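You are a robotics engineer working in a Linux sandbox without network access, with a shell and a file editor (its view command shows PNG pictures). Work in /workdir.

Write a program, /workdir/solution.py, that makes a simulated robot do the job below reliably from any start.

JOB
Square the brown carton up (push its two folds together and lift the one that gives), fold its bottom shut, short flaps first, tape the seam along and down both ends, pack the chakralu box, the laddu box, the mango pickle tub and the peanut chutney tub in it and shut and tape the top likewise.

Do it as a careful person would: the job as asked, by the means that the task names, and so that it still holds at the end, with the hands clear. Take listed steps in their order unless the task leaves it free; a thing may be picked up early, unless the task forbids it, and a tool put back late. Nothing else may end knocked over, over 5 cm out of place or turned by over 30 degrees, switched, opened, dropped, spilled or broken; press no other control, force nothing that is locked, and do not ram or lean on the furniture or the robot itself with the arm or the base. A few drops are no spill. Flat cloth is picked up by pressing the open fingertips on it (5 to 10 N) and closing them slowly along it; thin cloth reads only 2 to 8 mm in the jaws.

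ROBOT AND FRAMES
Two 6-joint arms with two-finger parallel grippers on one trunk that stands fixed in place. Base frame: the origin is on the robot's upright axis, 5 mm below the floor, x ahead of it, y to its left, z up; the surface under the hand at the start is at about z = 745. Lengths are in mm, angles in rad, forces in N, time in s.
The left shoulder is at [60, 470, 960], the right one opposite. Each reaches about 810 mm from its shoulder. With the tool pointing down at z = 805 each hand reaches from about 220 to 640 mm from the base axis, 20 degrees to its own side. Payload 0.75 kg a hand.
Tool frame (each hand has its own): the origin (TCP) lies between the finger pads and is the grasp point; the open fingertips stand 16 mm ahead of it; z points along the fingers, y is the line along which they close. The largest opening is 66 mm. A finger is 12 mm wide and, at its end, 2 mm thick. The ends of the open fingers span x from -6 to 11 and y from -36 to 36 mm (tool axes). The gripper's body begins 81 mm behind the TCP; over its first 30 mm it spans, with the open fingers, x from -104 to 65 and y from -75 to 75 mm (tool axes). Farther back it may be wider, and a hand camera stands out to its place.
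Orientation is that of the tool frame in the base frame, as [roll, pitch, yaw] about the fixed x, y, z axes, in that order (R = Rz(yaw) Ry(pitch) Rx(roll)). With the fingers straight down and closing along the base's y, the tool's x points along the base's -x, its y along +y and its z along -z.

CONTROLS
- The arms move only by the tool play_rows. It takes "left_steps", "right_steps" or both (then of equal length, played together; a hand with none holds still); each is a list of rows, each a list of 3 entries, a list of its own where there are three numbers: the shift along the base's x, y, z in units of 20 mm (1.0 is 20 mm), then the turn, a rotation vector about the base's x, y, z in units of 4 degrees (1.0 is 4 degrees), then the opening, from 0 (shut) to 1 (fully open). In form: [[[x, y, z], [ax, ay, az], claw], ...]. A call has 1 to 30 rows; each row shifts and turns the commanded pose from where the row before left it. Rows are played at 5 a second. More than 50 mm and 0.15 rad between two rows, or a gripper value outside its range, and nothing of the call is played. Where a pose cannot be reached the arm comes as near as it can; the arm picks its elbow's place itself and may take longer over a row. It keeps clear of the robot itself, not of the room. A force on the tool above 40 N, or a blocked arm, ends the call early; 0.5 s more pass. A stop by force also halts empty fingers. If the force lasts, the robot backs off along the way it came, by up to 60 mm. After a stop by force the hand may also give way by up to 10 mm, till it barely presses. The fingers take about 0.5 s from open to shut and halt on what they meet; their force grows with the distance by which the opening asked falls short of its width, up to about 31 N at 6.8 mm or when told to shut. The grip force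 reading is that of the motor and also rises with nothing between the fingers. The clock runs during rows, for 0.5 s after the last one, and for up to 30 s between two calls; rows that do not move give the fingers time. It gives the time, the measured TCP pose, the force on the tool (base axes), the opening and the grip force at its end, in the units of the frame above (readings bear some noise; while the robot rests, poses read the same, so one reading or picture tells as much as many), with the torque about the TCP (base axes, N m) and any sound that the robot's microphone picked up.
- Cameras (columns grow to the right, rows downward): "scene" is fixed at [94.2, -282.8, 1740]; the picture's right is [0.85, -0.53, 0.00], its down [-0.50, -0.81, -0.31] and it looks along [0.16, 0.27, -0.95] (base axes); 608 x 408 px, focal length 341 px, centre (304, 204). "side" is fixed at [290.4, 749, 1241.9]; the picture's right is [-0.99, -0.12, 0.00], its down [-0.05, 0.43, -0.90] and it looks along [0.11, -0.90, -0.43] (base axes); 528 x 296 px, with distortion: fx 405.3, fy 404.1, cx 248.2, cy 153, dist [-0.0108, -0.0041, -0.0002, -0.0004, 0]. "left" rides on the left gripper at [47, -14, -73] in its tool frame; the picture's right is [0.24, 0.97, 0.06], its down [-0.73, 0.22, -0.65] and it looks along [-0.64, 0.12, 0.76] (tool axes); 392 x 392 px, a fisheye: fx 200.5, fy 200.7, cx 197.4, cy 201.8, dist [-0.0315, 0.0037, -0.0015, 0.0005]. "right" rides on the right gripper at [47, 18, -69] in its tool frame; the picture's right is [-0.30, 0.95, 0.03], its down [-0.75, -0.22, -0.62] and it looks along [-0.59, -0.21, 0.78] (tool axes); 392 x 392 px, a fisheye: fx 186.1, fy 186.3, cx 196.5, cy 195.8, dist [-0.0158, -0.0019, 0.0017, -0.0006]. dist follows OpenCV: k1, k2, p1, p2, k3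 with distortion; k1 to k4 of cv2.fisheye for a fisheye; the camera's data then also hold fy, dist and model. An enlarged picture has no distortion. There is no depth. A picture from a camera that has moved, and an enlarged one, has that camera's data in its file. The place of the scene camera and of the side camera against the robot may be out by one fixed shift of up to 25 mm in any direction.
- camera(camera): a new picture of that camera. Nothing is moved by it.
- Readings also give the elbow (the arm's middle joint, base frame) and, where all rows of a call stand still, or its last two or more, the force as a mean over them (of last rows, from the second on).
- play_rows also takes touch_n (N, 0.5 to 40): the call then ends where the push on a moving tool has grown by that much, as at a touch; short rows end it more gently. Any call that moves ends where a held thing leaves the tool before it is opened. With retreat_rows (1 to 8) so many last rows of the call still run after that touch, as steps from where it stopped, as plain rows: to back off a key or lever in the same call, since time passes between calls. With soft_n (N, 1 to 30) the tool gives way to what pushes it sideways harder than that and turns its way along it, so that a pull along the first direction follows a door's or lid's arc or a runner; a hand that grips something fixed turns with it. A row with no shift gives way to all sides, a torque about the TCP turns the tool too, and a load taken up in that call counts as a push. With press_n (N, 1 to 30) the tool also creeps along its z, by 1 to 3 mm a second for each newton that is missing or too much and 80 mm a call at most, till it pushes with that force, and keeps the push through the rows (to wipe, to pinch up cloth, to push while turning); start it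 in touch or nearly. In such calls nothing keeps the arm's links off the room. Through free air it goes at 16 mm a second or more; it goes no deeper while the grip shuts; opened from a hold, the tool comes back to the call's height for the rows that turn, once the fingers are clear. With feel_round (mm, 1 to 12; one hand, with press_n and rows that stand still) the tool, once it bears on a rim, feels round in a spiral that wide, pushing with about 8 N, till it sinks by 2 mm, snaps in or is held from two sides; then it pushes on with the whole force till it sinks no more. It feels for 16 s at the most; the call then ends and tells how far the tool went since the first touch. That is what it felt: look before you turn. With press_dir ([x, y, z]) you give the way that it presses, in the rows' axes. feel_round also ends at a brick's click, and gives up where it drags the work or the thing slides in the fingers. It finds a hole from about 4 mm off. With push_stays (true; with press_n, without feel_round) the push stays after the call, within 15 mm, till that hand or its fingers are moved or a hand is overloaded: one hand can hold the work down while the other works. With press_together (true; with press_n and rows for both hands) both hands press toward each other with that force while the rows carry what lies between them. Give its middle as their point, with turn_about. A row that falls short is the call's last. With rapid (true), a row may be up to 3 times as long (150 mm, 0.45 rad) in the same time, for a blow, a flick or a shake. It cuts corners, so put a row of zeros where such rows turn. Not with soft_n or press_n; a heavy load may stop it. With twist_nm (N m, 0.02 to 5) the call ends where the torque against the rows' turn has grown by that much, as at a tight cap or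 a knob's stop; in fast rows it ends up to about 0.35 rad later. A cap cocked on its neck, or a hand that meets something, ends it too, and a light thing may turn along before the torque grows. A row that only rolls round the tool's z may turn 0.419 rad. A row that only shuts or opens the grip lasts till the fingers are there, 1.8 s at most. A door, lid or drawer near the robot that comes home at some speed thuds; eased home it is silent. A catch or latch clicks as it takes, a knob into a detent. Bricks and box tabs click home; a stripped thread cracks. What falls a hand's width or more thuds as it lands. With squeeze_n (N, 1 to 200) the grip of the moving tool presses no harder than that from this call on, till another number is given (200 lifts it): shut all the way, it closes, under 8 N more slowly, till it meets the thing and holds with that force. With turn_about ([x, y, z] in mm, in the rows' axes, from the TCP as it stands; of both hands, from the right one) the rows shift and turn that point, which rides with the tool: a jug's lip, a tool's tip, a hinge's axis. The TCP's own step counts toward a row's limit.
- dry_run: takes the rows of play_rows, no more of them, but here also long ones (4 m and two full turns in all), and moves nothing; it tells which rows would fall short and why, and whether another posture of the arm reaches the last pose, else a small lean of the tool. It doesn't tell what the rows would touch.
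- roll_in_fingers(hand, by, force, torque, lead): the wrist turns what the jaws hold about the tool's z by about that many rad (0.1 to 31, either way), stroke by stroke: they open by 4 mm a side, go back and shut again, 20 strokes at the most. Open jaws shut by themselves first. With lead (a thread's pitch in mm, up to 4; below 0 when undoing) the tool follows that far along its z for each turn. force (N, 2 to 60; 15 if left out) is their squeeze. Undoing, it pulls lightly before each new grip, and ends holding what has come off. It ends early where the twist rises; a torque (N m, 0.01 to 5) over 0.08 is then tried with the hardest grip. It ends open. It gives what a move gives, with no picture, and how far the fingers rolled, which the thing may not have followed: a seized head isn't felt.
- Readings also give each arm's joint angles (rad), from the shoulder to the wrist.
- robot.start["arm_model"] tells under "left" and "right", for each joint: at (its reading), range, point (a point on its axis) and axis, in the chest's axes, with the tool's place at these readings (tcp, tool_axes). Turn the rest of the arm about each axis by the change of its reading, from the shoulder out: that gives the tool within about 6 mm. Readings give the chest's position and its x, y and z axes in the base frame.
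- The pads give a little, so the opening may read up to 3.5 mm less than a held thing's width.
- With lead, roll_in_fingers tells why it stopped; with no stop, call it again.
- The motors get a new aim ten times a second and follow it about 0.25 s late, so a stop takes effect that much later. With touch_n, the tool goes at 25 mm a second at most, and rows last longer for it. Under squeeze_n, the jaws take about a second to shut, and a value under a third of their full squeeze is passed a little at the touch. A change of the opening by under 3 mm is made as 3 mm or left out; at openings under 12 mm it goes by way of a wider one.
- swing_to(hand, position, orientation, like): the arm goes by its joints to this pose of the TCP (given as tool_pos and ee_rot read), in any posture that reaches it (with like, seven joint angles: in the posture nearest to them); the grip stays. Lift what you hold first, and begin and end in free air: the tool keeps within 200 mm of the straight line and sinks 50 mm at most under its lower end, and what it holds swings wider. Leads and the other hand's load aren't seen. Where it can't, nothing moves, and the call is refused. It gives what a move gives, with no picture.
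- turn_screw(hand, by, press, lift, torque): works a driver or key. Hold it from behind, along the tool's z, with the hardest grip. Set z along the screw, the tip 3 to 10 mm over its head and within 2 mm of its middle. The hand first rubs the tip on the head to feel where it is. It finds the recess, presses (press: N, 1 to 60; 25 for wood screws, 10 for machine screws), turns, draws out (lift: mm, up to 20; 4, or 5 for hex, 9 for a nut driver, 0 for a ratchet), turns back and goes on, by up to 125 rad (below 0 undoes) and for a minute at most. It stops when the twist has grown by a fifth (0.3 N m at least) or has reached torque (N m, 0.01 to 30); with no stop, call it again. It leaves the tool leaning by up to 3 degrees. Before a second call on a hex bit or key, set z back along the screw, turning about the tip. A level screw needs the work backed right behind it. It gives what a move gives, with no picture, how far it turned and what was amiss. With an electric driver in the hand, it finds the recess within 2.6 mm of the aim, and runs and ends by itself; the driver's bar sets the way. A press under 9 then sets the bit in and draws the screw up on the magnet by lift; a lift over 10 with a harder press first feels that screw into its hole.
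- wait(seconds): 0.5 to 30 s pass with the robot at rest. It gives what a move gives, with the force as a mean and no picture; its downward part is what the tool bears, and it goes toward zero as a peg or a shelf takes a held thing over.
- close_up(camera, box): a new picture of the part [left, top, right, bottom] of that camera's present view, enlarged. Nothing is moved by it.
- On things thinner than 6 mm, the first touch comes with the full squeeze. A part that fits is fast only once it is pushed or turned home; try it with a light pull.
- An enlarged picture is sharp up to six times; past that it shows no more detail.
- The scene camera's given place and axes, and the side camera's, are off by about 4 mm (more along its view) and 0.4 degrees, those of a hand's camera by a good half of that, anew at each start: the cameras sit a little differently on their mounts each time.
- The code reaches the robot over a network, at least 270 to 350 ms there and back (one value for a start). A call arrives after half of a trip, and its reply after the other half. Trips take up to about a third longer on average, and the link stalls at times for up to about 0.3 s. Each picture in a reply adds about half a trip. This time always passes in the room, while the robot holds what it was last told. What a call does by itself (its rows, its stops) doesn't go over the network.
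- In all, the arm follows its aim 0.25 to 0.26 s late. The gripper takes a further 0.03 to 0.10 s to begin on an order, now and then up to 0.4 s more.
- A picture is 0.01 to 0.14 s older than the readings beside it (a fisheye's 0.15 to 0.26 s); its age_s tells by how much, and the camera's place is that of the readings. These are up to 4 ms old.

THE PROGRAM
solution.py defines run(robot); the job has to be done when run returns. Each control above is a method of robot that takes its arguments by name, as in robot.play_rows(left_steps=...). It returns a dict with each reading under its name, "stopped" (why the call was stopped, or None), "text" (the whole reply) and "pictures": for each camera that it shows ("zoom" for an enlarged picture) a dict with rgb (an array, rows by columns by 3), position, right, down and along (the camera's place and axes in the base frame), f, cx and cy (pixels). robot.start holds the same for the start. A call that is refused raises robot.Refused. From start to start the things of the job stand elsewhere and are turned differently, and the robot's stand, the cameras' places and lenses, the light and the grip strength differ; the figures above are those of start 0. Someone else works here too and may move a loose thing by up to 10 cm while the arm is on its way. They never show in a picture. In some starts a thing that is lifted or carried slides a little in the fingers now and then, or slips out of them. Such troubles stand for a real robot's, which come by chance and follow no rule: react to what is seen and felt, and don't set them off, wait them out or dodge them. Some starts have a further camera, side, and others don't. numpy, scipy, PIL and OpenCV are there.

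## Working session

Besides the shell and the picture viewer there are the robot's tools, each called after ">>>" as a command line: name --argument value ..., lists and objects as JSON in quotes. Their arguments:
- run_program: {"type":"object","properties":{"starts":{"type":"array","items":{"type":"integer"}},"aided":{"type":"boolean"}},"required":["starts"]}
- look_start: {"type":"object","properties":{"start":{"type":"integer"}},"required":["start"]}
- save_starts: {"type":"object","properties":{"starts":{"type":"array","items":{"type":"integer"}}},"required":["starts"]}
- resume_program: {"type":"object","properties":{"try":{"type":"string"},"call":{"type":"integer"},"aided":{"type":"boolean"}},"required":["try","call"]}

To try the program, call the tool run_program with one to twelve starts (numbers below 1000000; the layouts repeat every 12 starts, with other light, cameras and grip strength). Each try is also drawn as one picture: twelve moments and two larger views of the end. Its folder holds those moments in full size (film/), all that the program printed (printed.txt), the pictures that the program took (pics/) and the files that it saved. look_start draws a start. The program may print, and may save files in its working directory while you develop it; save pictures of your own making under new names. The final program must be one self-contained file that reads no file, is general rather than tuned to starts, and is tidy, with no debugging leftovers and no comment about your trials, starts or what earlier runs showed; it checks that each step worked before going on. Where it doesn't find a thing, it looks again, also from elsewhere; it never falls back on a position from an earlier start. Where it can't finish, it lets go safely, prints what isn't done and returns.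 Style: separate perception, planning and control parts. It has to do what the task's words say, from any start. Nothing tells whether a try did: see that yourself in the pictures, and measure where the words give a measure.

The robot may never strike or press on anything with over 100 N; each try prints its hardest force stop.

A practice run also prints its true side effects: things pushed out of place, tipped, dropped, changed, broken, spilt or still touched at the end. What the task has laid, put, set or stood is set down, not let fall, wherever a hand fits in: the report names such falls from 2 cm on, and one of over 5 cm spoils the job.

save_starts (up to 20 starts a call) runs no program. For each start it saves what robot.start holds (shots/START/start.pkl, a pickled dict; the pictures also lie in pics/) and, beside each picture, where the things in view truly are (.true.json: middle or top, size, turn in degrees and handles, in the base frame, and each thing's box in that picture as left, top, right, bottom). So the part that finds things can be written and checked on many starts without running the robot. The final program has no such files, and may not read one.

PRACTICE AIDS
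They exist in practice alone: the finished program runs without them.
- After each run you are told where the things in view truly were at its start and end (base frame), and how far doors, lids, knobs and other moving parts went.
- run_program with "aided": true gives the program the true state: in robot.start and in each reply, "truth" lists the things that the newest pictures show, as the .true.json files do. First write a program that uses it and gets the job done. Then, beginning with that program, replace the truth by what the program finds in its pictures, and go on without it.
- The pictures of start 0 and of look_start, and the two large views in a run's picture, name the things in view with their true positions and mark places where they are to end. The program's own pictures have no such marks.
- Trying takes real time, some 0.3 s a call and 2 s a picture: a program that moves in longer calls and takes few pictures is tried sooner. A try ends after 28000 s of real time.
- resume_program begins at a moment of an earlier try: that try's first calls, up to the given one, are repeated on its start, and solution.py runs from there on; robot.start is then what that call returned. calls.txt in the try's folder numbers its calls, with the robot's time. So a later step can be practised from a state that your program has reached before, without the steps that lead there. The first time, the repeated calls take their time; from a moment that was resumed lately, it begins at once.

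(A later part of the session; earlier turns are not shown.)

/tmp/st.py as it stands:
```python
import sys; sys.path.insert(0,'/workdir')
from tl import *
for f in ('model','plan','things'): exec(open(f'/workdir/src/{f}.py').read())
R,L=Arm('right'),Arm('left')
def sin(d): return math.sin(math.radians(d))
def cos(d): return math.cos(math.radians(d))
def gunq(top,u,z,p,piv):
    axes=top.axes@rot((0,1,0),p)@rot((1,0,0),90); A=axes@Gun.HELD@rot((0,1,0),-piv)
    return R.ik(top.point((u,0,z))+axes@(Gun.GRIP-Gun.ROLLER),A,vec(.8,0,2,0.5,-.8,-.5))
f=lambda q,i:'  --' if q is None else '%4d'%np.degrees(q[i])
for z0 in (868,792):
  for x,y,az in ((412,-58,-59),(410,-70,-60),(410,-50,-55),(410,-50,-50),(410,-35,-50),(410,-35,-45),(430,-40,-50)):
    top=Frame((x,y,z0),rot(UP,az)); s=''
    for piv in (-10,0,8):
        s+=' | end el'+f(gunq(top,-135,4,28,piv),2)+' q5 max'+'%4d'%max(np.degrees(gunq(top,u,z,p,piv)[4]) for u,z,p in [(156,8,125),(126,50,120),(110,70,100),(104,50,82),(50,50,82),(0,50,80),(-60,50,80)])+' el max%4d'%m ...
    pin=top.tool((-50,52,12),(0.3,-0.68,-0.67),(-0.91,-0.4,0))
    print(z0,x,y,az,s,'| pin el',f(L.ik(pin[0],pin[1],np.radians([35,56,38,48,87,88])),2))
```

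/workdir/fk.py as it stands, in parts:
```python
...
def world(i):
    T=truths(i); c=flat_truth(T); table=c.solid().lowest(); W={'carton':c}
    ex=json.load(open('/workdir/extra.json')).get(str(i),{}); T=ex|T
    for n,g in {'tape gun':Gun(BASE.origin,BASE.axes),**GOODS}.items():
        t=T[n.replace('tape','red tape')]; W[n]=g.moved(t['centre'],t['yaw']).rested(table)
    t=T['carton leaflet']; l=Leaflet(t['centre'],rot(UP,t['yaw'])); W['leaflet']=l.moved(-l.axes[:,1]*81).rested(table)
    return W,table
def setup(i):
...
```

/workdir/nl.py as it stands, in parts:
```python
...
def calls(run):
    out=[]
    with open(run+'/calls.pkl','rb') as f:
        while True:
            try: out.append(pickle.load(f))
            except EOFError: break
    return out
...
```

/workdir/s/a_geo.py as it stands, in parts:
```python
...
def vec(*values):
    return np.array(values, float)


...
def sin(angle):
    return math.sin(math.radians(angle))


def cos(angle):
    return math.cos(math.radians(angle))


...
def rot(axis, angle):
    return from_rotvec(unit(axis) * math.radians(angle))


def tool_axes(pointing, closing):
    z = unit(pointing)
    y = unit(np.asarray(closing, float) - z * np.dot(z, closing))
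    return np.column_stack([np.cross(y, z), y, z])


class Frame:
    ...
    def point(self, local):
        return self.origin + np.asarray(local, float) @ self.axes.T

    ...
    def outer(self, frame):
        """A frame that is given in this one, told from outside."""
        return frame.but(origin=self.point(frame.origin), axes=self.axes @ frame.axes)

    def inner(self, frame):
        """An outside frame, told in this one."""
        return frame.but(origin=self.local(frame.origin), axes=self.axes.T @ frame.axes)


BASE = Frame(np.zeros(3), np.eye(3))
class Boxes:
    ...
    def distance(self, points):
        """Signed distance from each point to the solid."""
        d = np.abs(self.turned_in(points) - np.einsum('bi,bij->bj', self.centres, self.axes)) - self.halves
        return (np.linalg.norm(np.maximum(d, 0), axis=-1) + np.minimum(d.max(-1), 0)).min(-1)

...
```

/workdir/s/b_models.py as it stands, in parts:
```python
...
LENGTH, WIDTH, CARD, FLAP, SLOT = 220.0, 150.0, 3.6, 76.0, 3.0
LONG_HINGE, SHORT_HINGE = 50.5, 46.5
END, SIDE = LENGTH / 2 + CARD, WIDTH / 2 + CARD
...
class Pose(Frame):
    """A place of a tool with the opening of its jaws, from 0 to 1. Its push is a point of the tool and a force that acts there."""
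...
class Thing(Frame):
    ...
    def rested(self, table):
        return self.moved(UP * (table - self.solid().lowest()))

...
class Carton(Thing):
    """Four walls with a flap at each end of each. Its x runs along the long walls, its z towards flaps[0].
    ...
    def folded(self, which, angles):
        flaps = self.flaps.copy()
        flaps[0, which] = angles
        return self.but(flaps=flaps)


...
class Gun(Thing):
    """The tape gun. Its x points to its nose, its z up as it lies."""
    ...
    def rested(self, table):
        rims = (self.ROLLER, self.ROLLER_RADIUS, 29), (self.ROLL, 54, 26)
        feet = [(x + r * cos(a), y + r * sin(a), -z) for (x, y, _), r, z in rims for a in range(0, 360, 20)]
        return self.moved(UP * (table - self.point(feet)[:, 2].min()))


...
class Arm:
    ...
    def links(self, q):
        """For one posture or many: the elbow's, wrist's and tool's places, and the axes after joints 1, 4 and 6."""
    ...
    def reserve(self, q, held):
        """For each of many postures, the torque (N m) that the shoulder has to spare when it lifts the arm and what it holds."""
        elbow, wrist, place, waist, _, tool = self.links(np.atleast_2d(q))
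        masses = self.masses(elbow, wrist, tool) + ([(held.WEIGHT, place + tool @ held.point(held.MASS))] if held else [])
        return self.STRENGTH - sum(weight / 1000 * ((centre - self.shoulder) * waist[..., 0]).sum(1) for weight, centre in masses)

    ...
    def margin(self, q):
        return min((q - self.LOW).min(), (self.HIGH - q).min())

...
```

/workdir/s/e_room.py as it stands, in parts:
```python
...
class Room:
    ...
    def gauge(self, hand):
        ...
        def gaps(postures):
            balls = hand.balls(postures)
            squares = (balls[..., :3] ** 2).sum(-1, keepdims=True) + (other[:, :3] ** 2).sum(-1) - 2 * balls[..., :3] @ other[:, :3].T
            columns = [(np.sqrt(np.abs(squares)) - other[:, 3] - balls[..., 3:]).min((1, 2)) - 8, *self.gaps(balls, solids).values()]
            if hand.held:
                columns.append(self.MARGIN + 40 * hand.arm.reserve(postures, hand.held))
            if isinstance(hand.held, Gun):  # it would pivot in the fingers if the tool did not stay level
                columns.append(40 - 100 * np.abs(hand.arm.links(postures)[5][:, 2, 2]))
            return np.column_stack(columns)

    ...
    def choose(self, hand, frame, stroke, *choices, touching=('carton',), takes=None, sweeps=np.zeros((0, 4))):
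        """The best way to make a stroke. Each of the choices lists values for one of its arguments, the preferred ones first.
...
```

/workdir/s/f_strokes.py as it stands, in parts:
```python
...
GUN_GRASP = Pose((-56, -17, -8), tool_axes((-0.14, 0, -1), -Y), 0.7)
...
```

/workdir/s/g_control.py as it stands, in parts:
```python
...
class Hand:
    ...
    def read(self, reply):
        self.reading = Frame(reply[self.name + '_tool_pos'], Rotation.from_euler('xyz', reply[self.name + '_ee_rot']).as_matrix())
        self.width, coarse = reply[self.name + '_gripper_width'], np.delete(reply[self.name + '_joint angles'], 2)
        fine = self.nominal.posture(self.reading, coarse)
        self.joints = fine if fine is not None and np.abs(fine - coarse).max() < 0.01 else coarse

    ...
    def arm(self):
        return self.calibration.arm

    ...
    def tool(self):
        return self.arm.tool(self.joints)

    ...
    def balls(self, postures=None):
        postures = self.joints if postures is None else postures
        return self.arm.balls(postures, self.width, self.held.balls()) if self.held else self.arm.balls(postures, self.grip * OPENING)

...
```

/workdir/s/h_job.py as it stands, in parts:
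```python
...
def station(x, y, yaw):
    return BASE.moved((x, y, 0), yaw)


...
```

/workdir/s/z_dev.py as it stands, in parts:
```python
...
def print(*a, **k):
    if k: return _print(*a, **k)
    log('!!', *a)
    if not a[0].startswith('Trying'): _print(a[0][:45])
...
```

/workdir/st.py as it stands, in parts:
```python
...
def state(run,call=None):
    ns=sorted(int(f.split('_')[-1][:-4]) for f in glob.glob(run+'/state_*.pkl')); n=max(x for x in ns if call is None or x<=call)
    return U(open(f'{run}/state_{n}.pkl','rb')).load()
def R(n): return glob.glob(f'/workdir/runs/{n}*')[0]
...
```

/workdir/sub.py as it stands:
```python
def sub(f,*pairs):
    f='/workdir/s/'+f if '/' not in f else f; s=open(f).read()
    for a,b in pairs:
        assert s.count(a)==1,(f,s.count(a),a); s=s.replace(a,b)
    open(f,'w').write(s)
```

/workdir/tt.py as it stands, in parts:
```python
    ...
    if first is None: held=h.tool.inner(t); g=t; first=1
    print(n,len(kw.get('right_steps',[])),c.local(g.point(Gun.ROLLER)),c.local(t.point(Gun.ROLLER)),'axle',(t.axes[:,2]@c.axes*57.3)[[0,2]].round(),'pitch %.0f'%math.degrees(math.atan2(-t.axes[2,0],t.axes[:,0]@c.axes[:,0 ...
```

```bash
cd /workdir && sed -n 175,260p s/b_models.py; cat t10.py; cat st.py; cat fk.py | head -80
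```

```text
    @staticmethod
    def turns(axis, angles):
        """Rotations about y (axis 1) or z (axis 2), as many as there are angles."""
        i, j = (axis + 1) % 3, (axis + 2) % 3
        turns = np.zeros(np.shape(angles) + (3, 3))
        turns[..., axis, axis] = 1
        turns[..., i, i] = turns[..., j, j] = np.cos(angles)
        turns[..., j, i] = np.sin(angles)
        turns[..., i, j] = -turns[..., j, i]
        return turns

    def links(self, q):
        """For one posture or many: the elbow's, wrist's and tool's places, and the axes after joints 1, 4 and 6."""
        a = ((q + self.offsets) * self.signs).T
        waist = self.base @ self.turns(2, a[0])
        elbow = self.shoulder + (waist @ self.turns(1, a[1] + self.CRANK))[..., 2] * self.UPPER
        fore = waist @ self.turns(1, a[1] + a[2]) @ self.turns(2, a[3])
        wrist = elbow + fore[..., 2] * self.FORE
        tool = fore @ self.turns(1, a[4]) @ self.turns(2, a[5])
        return elbow, wrist, wrist + tool[..., 2] * self.HAND, waist, fore, tool

    def tool(self, q):
        return Frame(*self.links(q)[2::3])

    def torques(self, q, point, force):
        """The torque (N m) about each joint of a force that acts at a point."""
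        elbow, wrist, _, waist, fore, tool = self.links(q)
        pivots = np.array([self.shoulder, self.shoulder, elbow, wrist, wrist, wrist])
        axes = np.array([waist[:, 2], waist[:, 1], waist[:, 1], fore[:, 2], fore[:, 1], tool[:, 2]])
        return (np.cross(point - pivots, force / 1000) * axes).sum(1) * self.signs

    def masses(self, elbow, wrist, tool):
        """The weights and centres of upper arm, forearm and hand."""
        return [(7.85, (self.shoulder + 2 * elbow) / 3), (6.87, (elbow + wrist) / 2), (8.83, wrist + tool @ vec(-12, 0, 90))]

    def own_torques(self, q):
        """The torque (N m) of the arm's own weight about each joint."""
        elbow, wrist, _, _, _, tool = self.links(q)
        masses = zip(self.masses(elbow, wrist, tool), (2, 3, 6))
        return sum(self.torques(q, centre, -UP * weight) * (np.arange(6) < joints) for (weight, centre), joints in masses)

    def reserve(self, q, held):
        """For each of many postures, the torque (N m) that the shoulder has to spare when it lifts the arm and what it holds."""
        elbow, wrist, place, waist, _, tool = self.links(np.atleast_2d(q))
        masses = self.masses(elbow, wrist, tool) + ([(held.WEIGHT, place + tool @ held.point(held.MASS))] if held else [])
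        return self.STRENGTH - sum(weight / 1000 * ((centre - self.shoulder) * waist[..., 0]).sum(1) for weight, centre in masses)

    def postures(self, tool):
        """The joint angles that put the tool there, with the wrist bent either way."""
        w = (tool.origin - tool.axes[:, 2] * self.HAND - self.shoulder) @ self.base
        c = (w @ w - self.UPPER ** 2 - self.FORE ** 2) / (2 * self.UPPER * self.FORE)
        if abs(c) > 1:
            return []
        bend = math.acos(c)
        lean = math.atan2(math.hypot(w[0], w[1]), w[2]) - math.atan2(self.FORE * math.sin(bend), self.UPPER + self.FORE * c)
        first = math.atan2(w[1], w[0]), lean - self.CRANK, bend + self.CRANK
        m = (self.base @ self.turns(2, first[0]) @ self.turns(1, lean + bend)).T @ tool.axes
        tilt = math.acos(min(1.0, max(-1.0, m[2, 2])))
        wrists = [(math.atan2(s * m[1, 2], s * m[0, 2]), s * tilt, math.atan2(s * m[2, 1], -s * m[2, 0])) for s in (1, -1)]
        return [vec(*first, *wrist) * self.signs - self.offsets for wrist in wrists]

    def posture(self, tool, near):
        """Of the postures, the one that is next to the given one; None if the tool cannot get there."""
        return min((near + wrap(q - near, 2 * math.pi) for q in self.postures(tool)), key=lambda q: np.abs(q - near).sum(), default=None)

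    def margin(self, q):
        return min((q - self.LOW).min(), (self.HIGH - q).min())

    def balls(self, q, width, cargo=()):
        """The arm and what it carries as balls: postures x balls x (place, radius)."""
        fingers = ((12, 0, 5, 1.5, 3.5), (3, -3, 8, 3.5, 5), (-10, -6, 10, 6.5, 7), (-26, -9, 12, 10, 10.5), (-46, -14, 16, 14, 14.5), (-66, -14, 16, 14, 14.5))
        hand = [(x, side * (width / 2 + y), z, r) for z, *xs, y, r in fingers for x in xs for side in (-1, 1)]
        hand += [(x, y, -87, 16) for x in (-14, 14) for y in (-61, -37, -12, 12, 37, 61)]
        hand += [(x, y, z, 17) for x, z in ((-97, -112), (-76, -121)) for y in (-8, 8)]
        hand += [(50, -16 * self.side, -77, 16), (-48, 0, -125, 18), (0, 0, -120, 33), (0, 0, -155, 35), (0, 0, -195, 35)]
        elbow, wrist = self.links(np.atleast_2d(q))[:2]
        arm = [wrist + (elbow - wrist) * t for t in np.linspace(0.12, 1, 7)] + [elbow + (self.shoulder - elbow) * t for t in (0.2, 0.4)]
        return np.concatenate([self.carried(q, np.array(hand + list(cargo))), np.insert(np.stack(arm, 1), 3, 40.0, axis=2)], 1)

    def carried(self, q, balls):
        """Where balls that are told in the tool's frame are in each of the postures."""
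        place, axes = self.links(np.atleast_2d(q))[2::3]
        return np.insert(place[:, None] + balls[:, :3] @ axes.transpose(0, 2, 1), 3, balls[:, 3], axis=2)
from fk import *
def ev(job,st,top):
    room=job.room; c=st.outer(Carton((0,0,0),np.eye(3),90))
    if top: c.flaps=np.array([[0]*4,[90.]*4])
    c=c.rested(room.table); L,Rr=job.left,job.right; res={}
    def t(k,f):
        try: w=f(); res[k]=(w.gap,w.ease,w.hand.arm.reserve(w.path,w.hand.held).min())
        except Failed: res[k]=(-9,-9,9)
    job.things['carton']=c
    for h in (L,Rr):
        t('slide'+h.name[0],lambda:room.choose(h,BASE,clasping,[moving_carton(c,st,0,0)],[-h.side],(0,180),(0.8,1.2) if h is Rr and top else (0.24,),(0.2,0.0)))
        t('short'+h.name[0],lambda:room.choose(h,c,folding_a_short_flap,[-h.side],(1,-1),(0,.15,-.15,.3,-.3)))
    job.things['carton']=c=c.folded([LEFT,RIGHT],80)
    t('far',lambda:room.choose(L,c,folding_the_far_flap,(1,-1),(0,-.15,-.3))); t('wedge',lambda:room.choose(Rr,c,wedging_the_short_flaps))
    job.things['carton']=c=c.folded([FAR],52)
    t('near',lambda:room.choose(Rr,c,folding_the_near_flap,(1,-1))); t('brace',lambda:room.choose(L,c,bracing_the_far_wall,(1,-1),(-.45,-.35)))
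    job.things['carton']=c=c.folded([NEAR],52); Rr.held=GUN_GRASP.inner(Gun(BASE.origin,BASE.axes)); Rr.width=20
    t('tape',lambda:room.choose(Rr,c,taping,[Rr.held])); Rr.held=None; t('hold',lambda:room.choose(L,c,holding_the_flaps_down,(1,-1)))
    return res
if __name__=='__main__':
  r,job=setup(8); W,table=world(8); job.room.table=table; job.things['leaflet']=world(3)[0]['leaflet']
  for x,y,yaw in eval(sys.argv[1]):
    a,b=ev(job,station(x,y,yaw),0),ev(job,station(x,y,yaw),1)
    print(x,y,yaw,'res %.2f %.2f'%(a['tape'][2],b['tape'][2]),*['%s%s(%.0f %.2f %.1f)'%(p,k,*v) for p,d in (('b',a),('t',b)) for k,v in d.items() if v[0]<7 or v[1]<0.12 or (v[2]<0.3 and k!='tape')])
# offline: load the newest state of a run and rebuild the Eyes' views for given calls
from nl import *
import nl, io
class U(pickle.Unpickler):
    def persistent_load(s,k): return None if k=='robot' else getattr(nl,k,None)
def state(run,call=None):
    ns=sorted(int(f.split('_')[-1][:-4]) for f in glob.glob(run+'/state_*.pkl')); n=max(x for x in ns if call is None or x<=call)
    return U(open(f'{run}/state_{n}.pkl','rb')).load()
def R(n): return glob.glob(f'/workdir/runs/{n}*')[0]
def seen(run,job,call):
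    n,cam,p,last,T=next(x for x in pictures(run) if x[0]==call)
    for h in job.rig.hands: h.read(last)
    v=View(dict(p,rgb=np.array(Image.open(p['file']).convert('RGB'))),job.eyes.greys[cam])
    if cam=='scene': return nudged(v,job.eyes.offsets).but(balls=job.eyes.arms()),T
    h=job.rig.hands[cam=='right']; c=h.calibration.camera(h.joints)
    return v.but(origin=c.origin,axes=c.axes,balls=job.eyes.arms()),T
# kinematic stand-in for the whole job: python3 fk.py [-v] LAYOUT...
from nl import *
V='-v' in sys.argv
_hem=Way.hemmed; SEEN=[]
def hem(w,g):
    _hem(w,g); w.why=getattr(w,'why',{})|{k.split()[0]:round(float(x)) for k,x in g.items() if x<8}; SEEN.append(w); del SEEN[:-300]
Way.hemmed=hem
_ch=Room.choose
def ch(room,*a,**k):
    SEEN.clear()
    try: return _ch(room,*a,**k)
    except Failed as e: raise Failed(str(e)+str([(w.why,round(w.ease,2)) for w in sorted(SEEN,key=lambda w:-w.gap)[:1]]))
Room.choose=ch
_br=Hand.braced; Hand.braced=lambda h,p,n:_br(h,p,n) if h.held else p
class Fake:
    class Refused(Exception): pass
    def __init__(s,i):
        s.start=pickle.load(open(f'/workdir/shots/{i}/start.pkl','rb')); s.r={k:v for k,v in s.start.items() if k!='pictures'}|dict(stopped=None,text=''); s.n=0; s.t=0
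    def bind(s,job): s.job=job; s.h={h.name:h for h in job.rig.hands}; s.told={n:h.told for n,h in s.h.items()}; s.w={}
    def put(s,h,near=None):
        H=s.h[h]; old=np.delete(s.r[h+'_joint angles'],2); q=H.nominal.posture(s.told[h],old if near is None else near)
        if q is None or H.arm.margin(q)<0: print('   OUT OF REACH',h,s.told[h].origin); return
        s.r[h+'_joint angles']=np.insert(q,2,0)
    def done(s,t):
        for h,H in s.h.items():
            if np.abs(np.delete(s.r[h+'_joint angles'],2)-H.aim).max()>0.2: print('   POSTURE',h)
            T=H.nominal.tool(H.aim); s.r.update({h+'_tool_pos':T.origin,h+'_ee_rot':Rotation.from_matrix(T.axes).as_euler('xyz'),h+'_joint angles':np.insert(H.aim,2,0)})
        s.n+=1; s.t+=t+0.35; return dict(s.r,heard='rip '*5)
    def play_rows(s,**kw):
        for h in s.h:
            for d,w,g in kw.get(h+'_steps',[]):
                n=len(kw[h+'_steps']); assert n<=30 and np.linalg.norm(d)<=2.5 and np.linalg.norm(w)*4<=8.59
                s.told[h]=Frame(s.told[h].origin+np.array(d)*20,from_rotvec(np.radians(w)*4)@s.told[h].axes); s.put(h)
                if g>0: s.w[h]=0
                elif 'squeeze_n' in kw: s.w[h]=21 if kw['squeeze_n']>100 else 53
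                s.r[h+'_gripper_width']=max(66*g,s.w.get(h,0))
        return s.done(n/5+0.5)
    def swing_to(s,hand,position,orientation,like):
        s.told[hand]=Frame(position,Rotation.from_euler('xyz',orientation).as_matrix()); s.put(hand,np.delete(like,2)); return s.done(2)
    def wait(s,seconds): return s.done(seconds)
def world(i):
    T=truths(i); c=flat_truth(T); table=c.solid().lowest(); W={'carton':c}
    ex=json.load(open('/workdir/extra.json')).get(str(i),{}); T=ex|T
    for n,g in {'tape gun':Gun(BASE.origin,BASE.axes),**GOODS}.items():
        t=T[n.replace('tape','red tape')]; W[n]=g.moved(t['centre'],t['yaw']).rested(table)
    t=T['carton leaflet']; l=Leaflet(t['centre'],rot(UP,t['yaw'])); W['leaflet']=l.moved(-l.axes[:,1]*81).rested(table)
    return W,table
def setup(i):
    r=Fake(i); job=Job(r); r.bind(job); W,table=world(i); E=job.eyes
    def find(name,*g):
        if name=='carton' and job.todo[0][0].startswith('find'): g=[W[name]]
        job.things[name]=g[0]; return True
    def locate(name,tries,reach,span,**k): job.things[name]=W[name] if reach>200 else tries[0][1]; return True
    E.find=find; E.locate=locate; E.overhead=E.around=E.from_hand=lambda *a:None; E.moved_things=lambda:[]; E.flap_angles=lambda *f:[80]*len(f); E.taped=lambda *a:True; E.held_gun=lambda h:h.held
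    import nl; nl.calibrate=lambda c,s,shots:((c,np.zeros(6),list(shots)),np.ones((1,2)))
    job.rig.feel=lambda steps:job.rig.trace({h:[h.goal.moved(4.5*s)] for h,s in steps.items()},20)
    job.TRIES=1
    return r,job
def short(n): return n.split()[0]
if __name__=='__main__':
  for i in [int(a) for a in sys.argv[1:] if a.isdigit()]:
    r,job=setup(i); t0=time.time(); print('== layout',i); ap=job.approach; sa=job.shift; bad=[]
    def approach(plan):
        t=time.time(); ways=ap(plan); m=min(w.merit for w in ways)
        if V or m<9 or time.time()-t>15: print('  ',job.todo[0][0],list(ways[0].phases)[1:3],*['%s %s ease %.2f'%(w.hand.name[0],w.why or '',w.ease) for w in ways],job.carton.origin[:2].round(),round(job.carton.yaw),job.carton.roll,'%.0fs'%(time.time()-t))
        return ways
    def shift(n,g):
        a=job.things[n]; sa(n,g); print('   shifted',n,a.origin[:2].round(),job.things[n].origin[:2].round(),round(job.things[n].yaw-a.yaw),'for',job.todo[0][0])
    job.approach=approach; job.shift=shift
    while job.todo and job.attempt(*job.todo[0]): job.todo.pop(0)
    print('FAILED' if job.todo else '','   calls',r.n,'robot time %.0f'%r.t,'cpu %.0f'%(time.time()-t0))
```

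```bash
cd /workdir && python3 tt.py 088_start39 347 364; python3 tt.py 088_start43 323 331;  python3 tt.py 088_start47 322 337; python3 tt.py 088_start47 502 510
```

```text
349 26 [125.6  -5.9  32. ] [125.6  -5.9  32. ] axle [ 2. -2.] pitch 161 inhand [0. 0. 0.] c [ 418. -110.] -57 rip, rip
350 23 [138.2  -3.   51.6] [137.3  -3.7  52.9] axle [ 2. -1.] pitch 144 inhand [-0.  0.  0.] c [ 419. -111.] -57 rip
351 23 [130.   -2.5  61.7] [126.5  -2.7  64.5] axle [ 2. -1.] pitch 123 inhand [-0. -0.  1.] c [ 419. -111.] -57 
352 23 [129.   -2.6  70.3] [114.    4.8  75.1] axle [ 3. -3.] pitch 103 inhand [-2. -3.  4.] c [ 419. -111.] -57 
353 23 [122.2  -4.9  66. ] [103.2   8.2  65.9] axle [ 0. -2.] pitch 83 inhand [ 2. -4.  4.] c [ 419. -111.] -57 
354 23 [65.6 -3.  64. ] [45.8 -0.2 64. ] axle [0. 0.] pitch 82 inhand [ 2. -1.  4.] c [ 419. -111.] -57 rip, rip, rip, rip
355 0 [65.1 -2.7 64.1] [45.9 -0.1 63.9] axle [0. 0.] pitch 82 inhand [ 1. -1.  4.] c [ 419. -111.] -57 
356 0 [64.8 -2.8 63.8] [43.8 -0.1 64.2] axle [1. 0.] pitch 82 inhand [ 1. -1.  5.] c [ 419. -111.] -57 
357 23 [-14.   -3.4  64.5] [-33.6  -0.7  64.1] axle [2. 0.] pitch 80 inhand [ 1. -1.  4.] c [ 419. -110.] -57 rip, rip, rip
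358 23 [-104.6  -10.9   49.1] [-126.1   -9.8   49.1] axle [2. 2.] pitch 82 inhand [ 0. -1.  5.] c [ 419. -110.] -57 rip, rip, rip
359 22 [-116.1   -5.4   55.3] [-137.9   -6.5   48.6] axle [1. 1.] pitch 62 inhand [ 1. -1.  5.] c [ 419. -110.] -57 
360 22 [-112.4   -5.2   52.8] [-130.3   -5.1   38.7] axle [1. 1.] pitch 38 inhand [ 0. -1.  5.] c [ 419. -110.] -57 
361 22 [-94.8  -5.9  31. ] [-128.6  -22.8   -5.5] axle [-10.  -0.] pitch 34 inhand [ 7.  5. 11.] c [ 419. -110.] -57 
362 17 [-124.3   -4.6   65.4] [-169.4  -23.5   45.5] axle [-6.  3.] pitch 59 inhand [ 6.  6. 11.] c [ 419. -110.] -57 
363 16 [-124.5   -3.   147.2] [-164.2   -3.5  139.6] axle [-1.  0.] pitch 76 inhand [ 4. -0. 10.] c [ 419. -110.] -57 snap
364 0 [-124.6   -2.7  147.1] [-163.1   -2.7  139.4] axle [0. 0.] pitch 75 inhand [ 3. -0. 10.] c [ 419. -111.] -57 
325 26 [126.1  -4.9  25.2] [126.1  -4.9  25.2] axle [ 3. -2.] pitch 158 inhand [0. 0. 0.] c [ 423. -110.] -57 rip, rip
326 23 [146.3  -4.9  42.5] [145.3  -5.2  43.2] axle [ 3. -1.] pitch 141 inhand [-0.  0. -0.] c [ 423. -110.] -57 
327 23 [139.6  -3.7  57.1] [129.6  10.8  62.9] axle [-2. -2.] pitch 122 inhand [ 2. -4.  2.] c [ 423. -110.] -57 
328 23 [140.6  -3.   68.9] [114.2  16.9  74. ] axle [ 1. -5.] pitch 103 inhand [ 0. -6.  7.] c [ 423. -110.] -57 
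329 23 [132.3  -5.4  70.4] [102.2  18.7  66.6] axle [-1. -5.] pitch 84 inhand [ 4. -7.  8.] c [ 423. -110.] -57 
330 23 [77.7 -3.8 68.4] [46.7 12.8 64.3] axle [ 2. -4.] pitch 83 inhand [ 1. -5.  8.] c [ 423. -110.] -57 snap, rip
331 0 [77.5 -3.7 68.5] [45.8 13.6 64.6] axle [ 0. -4.] pitch 83 inhand [ 3. -5.  8.] c [ 423. -110.] -57 
322 3 [448.6 -69.3 -94.4] [448.6 -69.3 -94.4] axle [-0. 57.] pitch 0 inhand [0. 0. 0.] c [ 418. -111.] -57 
504 26 [126.4  -4.7  30.4] [126.4  -4.7  30.4] axle [ 2. -2.] pitch 159 inhand [0. 0. 0.] c [ 421. -112.] -58 rip, rip
505 23 [143.1  -4.3  49. ] [142.8  -5.9  49.7] axle [ 2. -1.] pitch 143 inhand [-1.  0.  0.] c [ 421. -112.] -58 
506 23 [135.5  -4.8  56.6] [132.4   1.6  58.2] axle [ 0. -1.] pitch 120 inhand [ 1. -2.  0.] c [ 421. -112.] -58 
507 23 [134.4  -4.9  67.6] [111.   29.8  75.2] axle [-8. -5.] pitch 104 inhand [ 7. -9.  6.] c [ 421. -112.] -58 
508 23 [126.9  -8.3  68.3] [100.   22.   66.6] axle [-4. -6.] pitch 84 inhand [ 5. -8.  7.] c [ 421. -112.] -58 
509 23 [70.6 -4.7 67.2] [42.6 18.3 65.3] axle [-1. -5.] pitch 83 inhand [ 2. -6.  7.] c [ 421. -112.] -58 
510 0 [69.8 -4.  67.3] [41.7 18.9 65.4] axle [-1. -5.] pitch 83 inhand [ 2. -6.  7.] c [ 421. -112.] -58 <string>:7: RuntimeWarning: invalid value encountered in arccos
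Traceback (most recent call last):
  File "/workdir/tt.py", line 12, in <module>
    g=h.tool.outer(held); t=true_gun(g.axes)
                            ~~~~~~~~^^^^^^^^
  File "<string>", line 8, in true_gun
ValueError: array must not contain infs or NaNs
```

```bash
cd /workdir && cp -r s old/s_088 && cat > t15.py <<'E'
from fk import *
def tp(gun,lp):
    def pose(u, z, pitch):
        axes = rot(Y, pitch) @ rot(X, 90) @ gun.axes.T
        return Pose(vec(u, 0, z) - axes @ gun.point(Gun.ROLLER), axes, 0.0)
    wall, top = END + 12, LONG_HINGE + CARD / 2 + 12
    return {'ready':[pose(wall+30,5,143)],'a':[pose(wall,5,143),pose(wall,45,165),pose(wall+6,68,150),pose(106,top+14,84),pose(-115,top,80),pose(-wall-8,56,55),pose(-wall-6,46,lp),pose(-wall-3,6,lp),pose(-wall-15,30,lp+17)]}
r,job=setup(8); W,table=world(8); room=job.room; room.table=table; job.things['leaflet']=world(3)[0]['leaflet']; Rr=job.right; print(table)
def ev(st,top,lean,x0,lp):
    c=st.outer(Carton((0,0,0),np.eye(3),90))
    if top: c.flaps=np.array([[0]*4,[90.]*4])
    job.things['carton']=c=c.rested(room.table).folded([0,1,2,3],[52,80,52,80])
    G=Pose((x0,-17,-8 if lean<10 else -4),tool_axes((-sin(lean),0,-cos(lean)),-Y),0.7)
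    Rr.held=G.inner(Gun(BASE.origin,BASE.axes)); Rr.width=20
    try: w=room.choose(Rr,c,tp,[Rr.held],[lp]); return w.gap,w.ease,w.hand.arm.reserve(w.path,Rr.held).min()
    except Failed: return -9,-9,-9
for lean,x0 in ((8,-56),(20,-62),(26,-66)):
  for lp in (28,20,12):
    ok=[]
    for x in (405,420,435,450):
      for y in (-80,-110,-140,-170):
        for yaw in (-50,-57.5,-65,-72):
            a=ev(station(x,y,yaw),1,lean,x0,lp)
            if a[0]<7 or a[1]<0.12: continue
            b=ev(station(x,y,yaw),0,lean,x0,lp)
            if b[0]>=7 and b[1]>=0.12: ok.append('%d,%d,%d'%(x,y,yaw))
    print(lean,lp,len(ok),*ok)
E
time python3 t15.py
```

```text
731.1141744995397
8 28 17 405,-140,-65 405,-170,-65 405,-170,-72 420,-140,-65 420,-170,-65 420,-170,-72 435,-110,-57 435,-140,-57 435,-140,-65 435,-170,-57 435,-170,-65 435,-170,-72 450,-110,-57 450,-140,-57 450,-140,-65 450,-170,-57 450,-170,-65
8 20 3 420,-170,-65 435,-170,-65 450,-170,-65
8 12 0
20 28 12 420,-140,-65 420,-170,-65 420,-170,-72 435,-140,-65 435,-170,-65 435,-170,-72 450,-110,-57 450,-140,-57 450,-140,-65 450,-170,-57 450,-170,-65 450,-170,-72
20 20 0
20 12 0
26 28 3 450,-140,-65 450,-170,-65 450,-170,-72
26 20 0
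26 12 0
real	0m4.374s
user	0m4.467s
sys	0m0.056s
```

```bash
cd /workdir && python3 - <<'E'
src=open('t15.py').read(); exec(src[:src.index('for lean,x0')])
for lean,x0 in ((8,-56),(20,-62)):
  for lp in (20,12):
   for top in (0,1):
    ok=[]
    for x in (405,420,435,450,470,490):
      for y in (-80,-110,-140,-170,-200):
        for yaw in (-50,-57.5,-65,-72):
            a=ev(station(x,y,yaw),top,lean,x0,lp)
            if a[0]>=7 and a[1]>=0.12: ok.append((x,y,yaw))
    ok.sort(key=lambda s:math.hypot(s[0]-421,s[1]+110,3*(s[2]+57.5)))
    print(lean,lp,'top' if top else 'bot',len(ok),*['%d,%d,%d'%s for s in ok[:9]])
for lean,x0,lp in ((8,-56,28),(8,-56,12),(20,-62,12)):
  for top in (0,1):
    print(lean,lp,top,ev(station(421,-110,-57.5),top,lean,x0,lp),[(w.why,round(w.ease,2),Rr.arm.reserve(w.path,Rr.held).min().round(2),round(Rr.arm.margin(w.path),2),np.abs(w.path[:,4]).min().round(2)) for w in SEEN])
    for w in SEEN[:1]:
        d=room.STAND.distance(w.swept[:,:3])-w.swept[:,3]; k=d.argmin(); n=len(Rr.arm.balls(w.path[0],20)[0]); print('   ',w.swept[k].round(),k//n,len(w.path),k%n,n)
E
```

```text
731.1141744995397
8 20 bot 76 420,-110,-57 435,-110,-57 405,-110,-57 420,-110,-50 435,-110,-50 405,-110,-50 450,-110,-57 420,-140,-57 435,-140,-57
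8 20 top 22 470,-140,-57 420,-170,-65 435,-170,-65 450,-170,-65 490,-140,-57 470,-170,-57 470,-170,-65 490,-170,-57 420,-200,-65
8 12 bot 67 420,-110,-57 435,-110,-57 405,-110,-57 420,-110,-50 435,-110,-50 405,-110,-50 420,-140,-57 435,-140,-57 405,-140,-57
8 12 top 0
20 20 bot 80 420,-110,-57 435,-110,-57 405,-110,-57 420,-110,-50 435,-110,-50 405,-110,-50 450,-110,-57 420,-140,-57 435,-140,-57
20 20 top 4 490,-170,-65 470,-200,-72 490,-200,-65 490,-200,-72
20 12 bot 76 420,-110,-57 435,-110,-57 405,-110,-57 420,-110,-50 435,-110,-50 405,-110,-50 450,-110,-57 420,-140,-57 435,-140,-57
20 12 top 0
8 28 0 (12.0, np.float64(0.30239063840364877), np.float64(0.6071719152109463)) [({}, np.float64(0.3), np.float64(0.61), np.float64(0.51), np.float64(0.68)), ({}, np.float64(0.3), np.float64(0.61), np.float64(0.51), np.float64(0.68)), ({}, np.float64(0.3), np.float64(0.61), np.float64(0.51), np.float64(0.68))]
    [201.  97. 920.  16.] 48 53 35 54
8 28 1 (np.float64(0.8187727484421927), np.float64(0.22347801223481625), np.float64(0.37043403670444874)) [({'stand': 1}, np.float64(0.22), np.float64(0.37), np.float64(0.35), np.float64(0.94)), ({'stand': 1}, np.float64(0.22), np.float64(0.37), np.float64(0.35), np.float64(0.94)), ({'stand': 1}, np.float64(0.22), np.float64(0.37), np.float64(0.35), np.float64(0.94))]
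    [201.  97. 846.  16.] 48 53 35 54
8 12 0 (12.0, np.float64(0.1427030378882082), np.float64(0.12810911366462463)) [({}, np.float64(0.14), np.float64(0.13), np.float64(0.37), np.float64(0.68)), ({}, np.float64(0.14), np.float64(0.13), np.float64(0.37), np.float64(0.68)), ({}, np.float64(0.14), np.float64(0.13), np.float64(0.37), np.float64(0.68))]
    [196. 105. 872.  16.] 51 56 35 54
8 12 1 (-9, -9, -9) [({'stand': -27}, np.float64(0.08), np.float64(-0.07), np.float64(0.2), np.float64(0.94)), ({'stand': -27}, np.float64(0.08), np.float64(-0.07), np.float64(0.2), np.float64(0.94)), ({'stand': -27}, np.float64(0.08), np.float64(-0.07), np.float64(0.2), np.float64(0.94))]
    [177. 127. 824.  16.] 50 56 29 54
20 12 0 (12.0, np.float64(0.21304833735397502), np.float64(0.33914501206192504)) [({}, np.float64(0.21), np.float64(0.34), np.float64(0.41), np.float64(0.86)), ({}, np.float64(0.21), np.float64(0.34), np.float64(0.41), np.float64(0.86)), ({}, np.float64(0.21), np.float64(0.34), np.float64(0.41), np.float64(0.86))]
    [205.  98. 870.  16.] 51 56 35 54
20 12 1 (-9, -9, -9) [({'stand': -22}, np.float64(0.14), np.float64(0.12), np.float64(0.23), np.float64(0.97)), ({'stand': -22}, np.float64(0.14), np.float64(0.12), np.float64(0.23), np.float64(0.97)), ({'stand': -22}, np.float64(0.14), np.float64(0.12), np.float64(0.23), np.float64(0.97))]
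    [182. 115. 821.  16.] 50 56 29 54
```

```bash
cd /workdir && sed -i "s/round(c.yaw),r.get('heard') or '')/round(c.yaw),'w%.1f g%.0f'%(r['right_gripper_width'],r['right_grasp_force']),(r.get('heard') or '').replace('rip','r'))/" tt.py && python3 tt.py 088_start39 345 362 | cut -c1-150; python3 tt.py 088_start43 320 326| cut -c1-150; python3 - <<'E'
from st import *
for s in range(36,48):
    C=calls(R('088_start%d'%s)); g=[r['right_grasp_force'] for n,name,kw,r in C if 'right_grasp_force' in r and 18<r['right_gripper_width']<25]; w=[r['right_gripper_width'] for n,name,kw,r in C if 'right_grasp_force' in r and 18<r['right_gripper_width']<25 and r['right_grasp_force']>10]
    print(s,np.median(g),w[:3],end=' | ')
E
```

```text
346 0 [154.4   9.9   5.6] [154.4   9.9   5.6] axle [-2. -2.] pitch 143 inhand [0. 0. 0.] c [ 419. -111.] -57 w21.8 g31 
349 26 [123.2  -1.3  51.3] [125.6  -5.9  32. ] axle [ 2. -2.] pitch 161 inhand [-2.  1. -5.] c [ 418. -110.] -57 w22.4 g30 r, r
350 23 [130.4   1.8  69.3] [137.3  -3.7  52.9] axle [ 2. -1.] pitch 144 inhand [-2.  1. -5.] c [ 419. -111.] -57 w22.4 g31 r
351 23 [116.1   2.2  75.2] [126.5  -2.6  64.5] axle [ 2. -1.] pitch 123 inhand [-3.  1. -4.] c [ 419. -111.] -57 w22.4 g31 
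352 23 [110.9   2.2  77.3] [113.9   6.9  75.2] axle [ 2. -3.] pitch 103 inhand [-3. -2. -1.] c [ 419. -111.] -57 w21.8 g31 
353 23 [102.8   0.1  66.5] [103.1   8.3  65.9] axle [ 0. -2.] pitch 83 inhand [-0. -2. -1.] c [ 419. -111.] -57 w21.8 g31 
354 23 [46.2  1.8 63.8] [45.8 -0.1 64. ] axle [0. 0.] pitch 82 inhand [-1.  0. -1.] c [ 419. -111.] -57 w21.8 g31 r, r, r, r
355 0 [45.7  2.2 63.9] [45.8 -0.1 63.9] axle [0. 0.] pitch 82 inhand [-1.  0. -1.] c [ 419. -111.] -57 w21.8 g31 
356 0 [45.4  2.1 63.6] [43.8 -0.  64.2] axle [1. 0.] pitch 82 inhand [-2. -0.  0.] c [ 419. -111.] -57 w21.8 g32 
357 23 [-33.4   1.4  63.8] [-33.6  -0.7  64.1] axle [2. 0.] pitch 80 inhand [-2. -0. -0.] c [ 419. -110.] -57 w21.8 g31 r, r, r
358 23 [-124.    -6.2   48.6] [-126.1   -9.8   49.1] axle [2. 2.] pitch 82 inhand [-2. -0.  0.] c [ 419. -110.] -57 w21.8 g31 r, r, r
359 22 [-134.2   -0.6   48.4] [-137.9   -6.5   48.6] axle [1. 1.] pitch 62 inhand [-2.  0.  0.] c [ 419. -110.] -57 w21.8 g31 
360 22 [-126.3   -0.4   39.2] [-130.3   -5.    38.7] axle [1. 1.] pitch 38 inhand [-2. -0.  0.] c [ 419. -110.] -57 w21.8 g32 
361 22 [-105.4   -0.8   14.8] [-128.7  -22.8   -5.5] axle [-10.  -0.] pitch 34 inhand [5. 7. 6.] c [ 419. -110.] -57 w23.0 g31 
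362 17 [-140.9    0.2   55.4] [-169.4  -23.5   45.5] axle [-6.  3.] pitch 59 inhand [4. 7. 7.] c [ 419. -110.] -57 w23.1 g31 
320 0 [156.4  23.    2.3] [156.4  23.    2.3] axle [-4. -4.] pitch 142 inhand [0. 0. 0.] c [ 423. -110.] -57 w21.8 g24 
322 0 [156.2  22.8   2.7] [154.4  21.5   4.2] axle [-3. -4.] pitch 143 inhand [-0.  0.  1.] c [ 423. -110.] -57 w21.8 g24 
325 26 [122.3   0.1  52.6] [126.1  -4.9  25.2] axle [ 3. -2.] pitch 158 inhand [-2.  1. -7.] c [ 423. -110.] -57 w23.4 g24 r, r
326 23 [134.8   0.4  67.5] [145.2  -5.1  43.2] axle [ 3. -1.] pitch 141 inhand [-3.  1. -7.] c [ 423. -110.] -57 w23.4 g24 
36 33.0 [21.6, 21.6, 21.6] | 37 28.0 [21.6, 21.6, 21.6] | 38 33.0 [21.7, 21.7, 21.7] | 39 31.0 [21.8, 21.8, 21.8] | 40 25.0 [21.6, 21.6, 21.6] | 41 nan [] | 42 33.0 [21.8, 21.8, 21.8] | 43 24.0 [21.8, 21.8, 21.8] | 44 nan [] | 45 21.9 [21.8, 21.8, 21.8] | 46 33.0 [21.6, 21.6, 21.6] | 47 22.0 [21.8, 21.8, 21.8] | 
numpy/_core/fromnumeric.py:3860: RuntimeWarning: Mean of empty slice.
  return _methods._mean(a, axis=axis, dtype=dtype,
numpy/_core/_methods.py:144: RuntimeWarning: invalid value encountered in scalar divide
  ret = ret.dtype.type(ret / rcount)
```

```bash
cd /workdir && cat t14.py; python3 - <<'E'
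from st import *
for s,a,b in ((47,300,336),(47,372,394),(37,585,605),(45,320,342)):
    run=R('088_start%d'%s); job=state(run,a)[0]; h=job.right; held=GUN_GRASP.inner(Gun(BASE.origin,BASE.axes)); print('==',s)
    for n,name,kw,r in calls(run):
        if a<=n<=b and 'right_tool_pos' in r and r['right_gripper_width']<25:
            h.read(r); g=h.tool.outer(held); t=[t for t in r['truth'] if 'gun' in t['name']]
            print(n,name[:4],len(kw.get('right_steps',[])),'axle tilt by reading %.0f'%np.degrees(np.arccos(g.axes[2,2])),'true',t[0].get('tilt') if t else None,'pitch %.0f'%np.degrees(np.arcsin(-g.axes[2,0])),end='; ')
    print()
E
```

```text
from fk import *
r,job=setup(8); W,table=world(8); room=job.room; room.table=table; L,h=job.left,job.right; job.things['leaflet']=world(3)[0]['leaflet']
L.joints=L.aim=Rig.PARKED; rng=np.random.default_rng(int(sys.argv[1])); out=[]
for k in range(int(sys.argv[2])):
    top=k%2; c=job.MIDDLE.outer(Carton((0,0,0),np.eye(3),90)); c.flaps=np.array([[52,80,52,80],[90.*top]*4]); job.things['carton']=c=c.rested(table)
    gun=Gun(BASE.origin,BASE.axes).moved((rng.uniform(340,660),rng.uniform(-620,-280),0),rng.uniform(-70,70)).rested(table)
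    if c.solid().distance(gun.rim()).min()<30: continue
    job.things['tape gun']=gun; h.held=None; h.aim=h.joints=Rig.PARKED
    try: w=room.choose(h,gun,lifting_the_gun,(1,-1),(0,30,-30),(0,-60,60,-120),(0,-60,60),touching=['tape gun'],takes=gun)
    except Failed: out.append('-'); continue
    if w.ease<=0.1: out.append('e'); continue
    h.held=w.poses('reach')[0].inner(job.things.pop('tape gun')); h.width=20; h.aim=h.joints=w.path[-1]; t=room.choose(h,c,taping,[h.held])
    for a,b in ((w.path[-1],t.path[0]),(t.path[-1],w.path[-1])):
        t0=time.time(); h.aim=a
        try: n=len(room.route(h,b)); out.append('%.0f'%(time.time()-t0))
        except Failed: n=0
        if not n or time.time()-t0>5: print(n,top,gun.origin[:2].round(),round(gun.yaw),np.degrees(a).round(),np.degrees(b).round(),room.gauge(h)(np.array([a,b])).min(1).round())
print(*out)
== 47
302 play 3 axle tilt by reading 8 true 0 pitch -8; 303 wait 0 axle tilt by reading 8 true 0 pitch -8; 304 play 2 axle tilt by reading 8 true 0 pitch -8; 305 play 4 axle tilt by reading 8 true 0 pitch -8; 322 play 3 axle tilt by reading 0 true 0 pitch 0; 323 wait 0 axle tilt by reading 0 true 0 pitch 0; 324 play 14 axle tilt by reading 45 true 47 pitch 13; 325 play 14 axle tilt by reading 90 true 92 pitch 21; 326 play 19 axle tilt by reading 92 true 90 pitch -38; 327 play 19 axle tilt by reading 92 true 88 pitch -80; 328 play 19 axle tilt by reading 73 true 74 pitch 8; 329 swin 0 axle tilt by reading 75 true 75 pitch 10; 330 play 15 axle tilt by reading 71 true 88 pitch 63; 331 play 14 axle tilt by reading 90 true 107 pitch 38; 332 play 0 axle tilt by reading 90 true 107 pitch 38; 334 play 0 axle tilt by reading 90 true 107 pitch 38; 
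== 47
381 play 3 axle tilt by reading 0 true 0 pitch 0; 382 wait 0 axle tilt by reading 0 true 0 pitch 0; 383 play 14 axle tilt by reading 45 true 46 pitch 13; 384 play 14 axle tilt by reading 90 true 91 pitch 21; 385 play 20 axle tilt by reading 89 true 85 pitch -79; 386 play 20 axle tilt by reading 80 true 79 pitch -16; 387 play 18 axle tilt by reading 69 true 84 pitch 45; 388 swin 0 axle tilt by reading 70 true 86 pitch 47; 389 play 19 axle tilt by reading 90 true 110 pitch 38; 390 play 0 axle tilt by reading 90 true 110 pitch 38; 392 play 0 axle tilt by reading 90 true 110 pitch 38; 
== 37
593 play 3 axle tilt by reading 0 true 0 pitch -0; 594 wait 0 axle tilt by reading 0 true 0 pitch -0; 595 play 15 axle tilt by reading 48 true 48 pitch 14; 596 play 14 axle tilt by reading 90 true 89 pitch 21; 597 play 23 axle tilt by reading 89 true 87 pitch -78; 598 play 23 axle tilt by reading 73 true 75 pitch 18; 599 swin 0 axle tilt by reading 74 true 78 pitch 20; 600 play 24 axle tilt by reading 90 true 96 pitch 38; 601 play 0 axle tilt by reading 90 true 96 pitch 37; 603 play 0 axle tilt by reading 90 true 96 pitch 37; 
== 45
329 play 3 axle tilt by reading 0 true 1 pitch -0; 330 wait 0 axle tilt by reading 0 true 1 pitch -0; 331 play 14 axle tilt by reading 44 true 46 pitch 13; 332 play 14 axle tilt by reading 90 true 92 pitch 20; 333 play 25 axle tilt by reading 88 true 82 pitch -81; 334 play 25 axle tilt by reading 78 true 77 pitch -9; 335 swin 0 axle tilt by reading 79 true 78 pitch -7; 336 play 16 axle tilt by reading 73 true 79 pitch 61; 337 play 15 axle tilt by reading 90 true 94 pitch 38; 338 play 0 axle tilt by reading 90 true 94 pitch 38; 340 play 0 axle tilt by reading 90 true 94 pitch 38; 
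```

```bash
cd /workdir
python3 - <<'E'
from sub import sub
sub('e_room.py',("""            if isinstance(hand.held, Gun):  # it would pivot in the fingers if the tool did not stay level
                columns.append(40 - 100 * np.abs(hand.arm.links(postures)[5][:, 2, 2]))""","""            if isinstance(hand.held, Gun):  # it would pivot in the fingers if its axle did not stay level
                columns.append(self.MARGIN + 15 - 100 * np.abs(hand.arm.links(postures)[5][:, 2] @ hand.held.axes[:, 2]))"""))
E
(time python3 t14.py 1 40) 2>&1 | tail -14 & (python3 t14.py 2 40 | tail -10); wait
```

```text
e 1 0 e e 0 0 - - - e 0 0 e - 0 0 0 0 e e 0 0 e - e 0 0 e 1 2 - e e 0 0 0 1 e e 0 0 -
- e e e - 1 0 e - e 0 0 - e 0 1 e 0 0 e e - 0 0 0 0 e 0 0 1 0 - e e 1 1 - - 0 1 0 0 - 0 1 e 1 0 - 0 0

real	0m20.624s
user	0m20.492s
sys	0m0.068s
```

```bash
cd /workdir && sed -i 's/self.MARGIN + 15 - 100 \* np.abs/self.MARGIN + 11 - 100 * np.abs/' s/e_room.py; (python3 t14.py 1 60 | tail -8) & (python3 t14.py 2 60 | tail -8); wait; ls x/; tail -25 x/$(ls -t x | head -1)
```

```text
e 1 0 e e 0 0 - - - e 0 0 e - 0 0 0 0 e e 1 0 e - e 0 0 e 1 2 - e e 1 0 0 1 e e 0 0 - 0 0 1 1 - - e e e e e e e 1 1 - e 1 0 e e
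- e e e - 1 0 e - e 0 0 - e 1 1 e 0 0 e e - 0 0 1 0 e 0 0 1 0 - e e 1 1 - - 1 1 0 0 - 1 1 e 1 1 - 0 0 - 0 0 1 1 0 0 - - e 0 0 - e 0 0 - 0 1 e - e 1 0 e
sh1.py
sing.py
sq1.py
def _try(self):
    rig, h = self.rig, self.right; r = D['spy']
    rig.wait()
    for x in rig.hands: x.told, x.aim = x.reading, x.joints
    h.grip = 0.0
    def go(dq, n=6):
        h.told, h.aim = h.reading, h.joints
        try:
            rig.swing(h, h.aim); q0 = h.joints; a = h.aim
            rig.play({h: [(a + np.radians(dq) * (k + 1) / n, 0.0) for k in range(n)]})
        except Failed as e: log('stop', str(e)[:30])
        log(dq, 'moved', np.degrees(h.joints - q0)[:3], np.degrees(h.joints).round()[:3], 'own %.2f' % h.arm.own_torques(h.joints)[1], np.round(r.last['right_ft_force']))
    go([7, 0, 0, 0, 0, 0])
    for k in range(7):
        go([0, -5, 0, 0, 0, 0])
        if h.joints[1] < 0.6: break
        go([0, 0, 5, 0, -4, 0])
    raise Enough()
Job.do = _try
```

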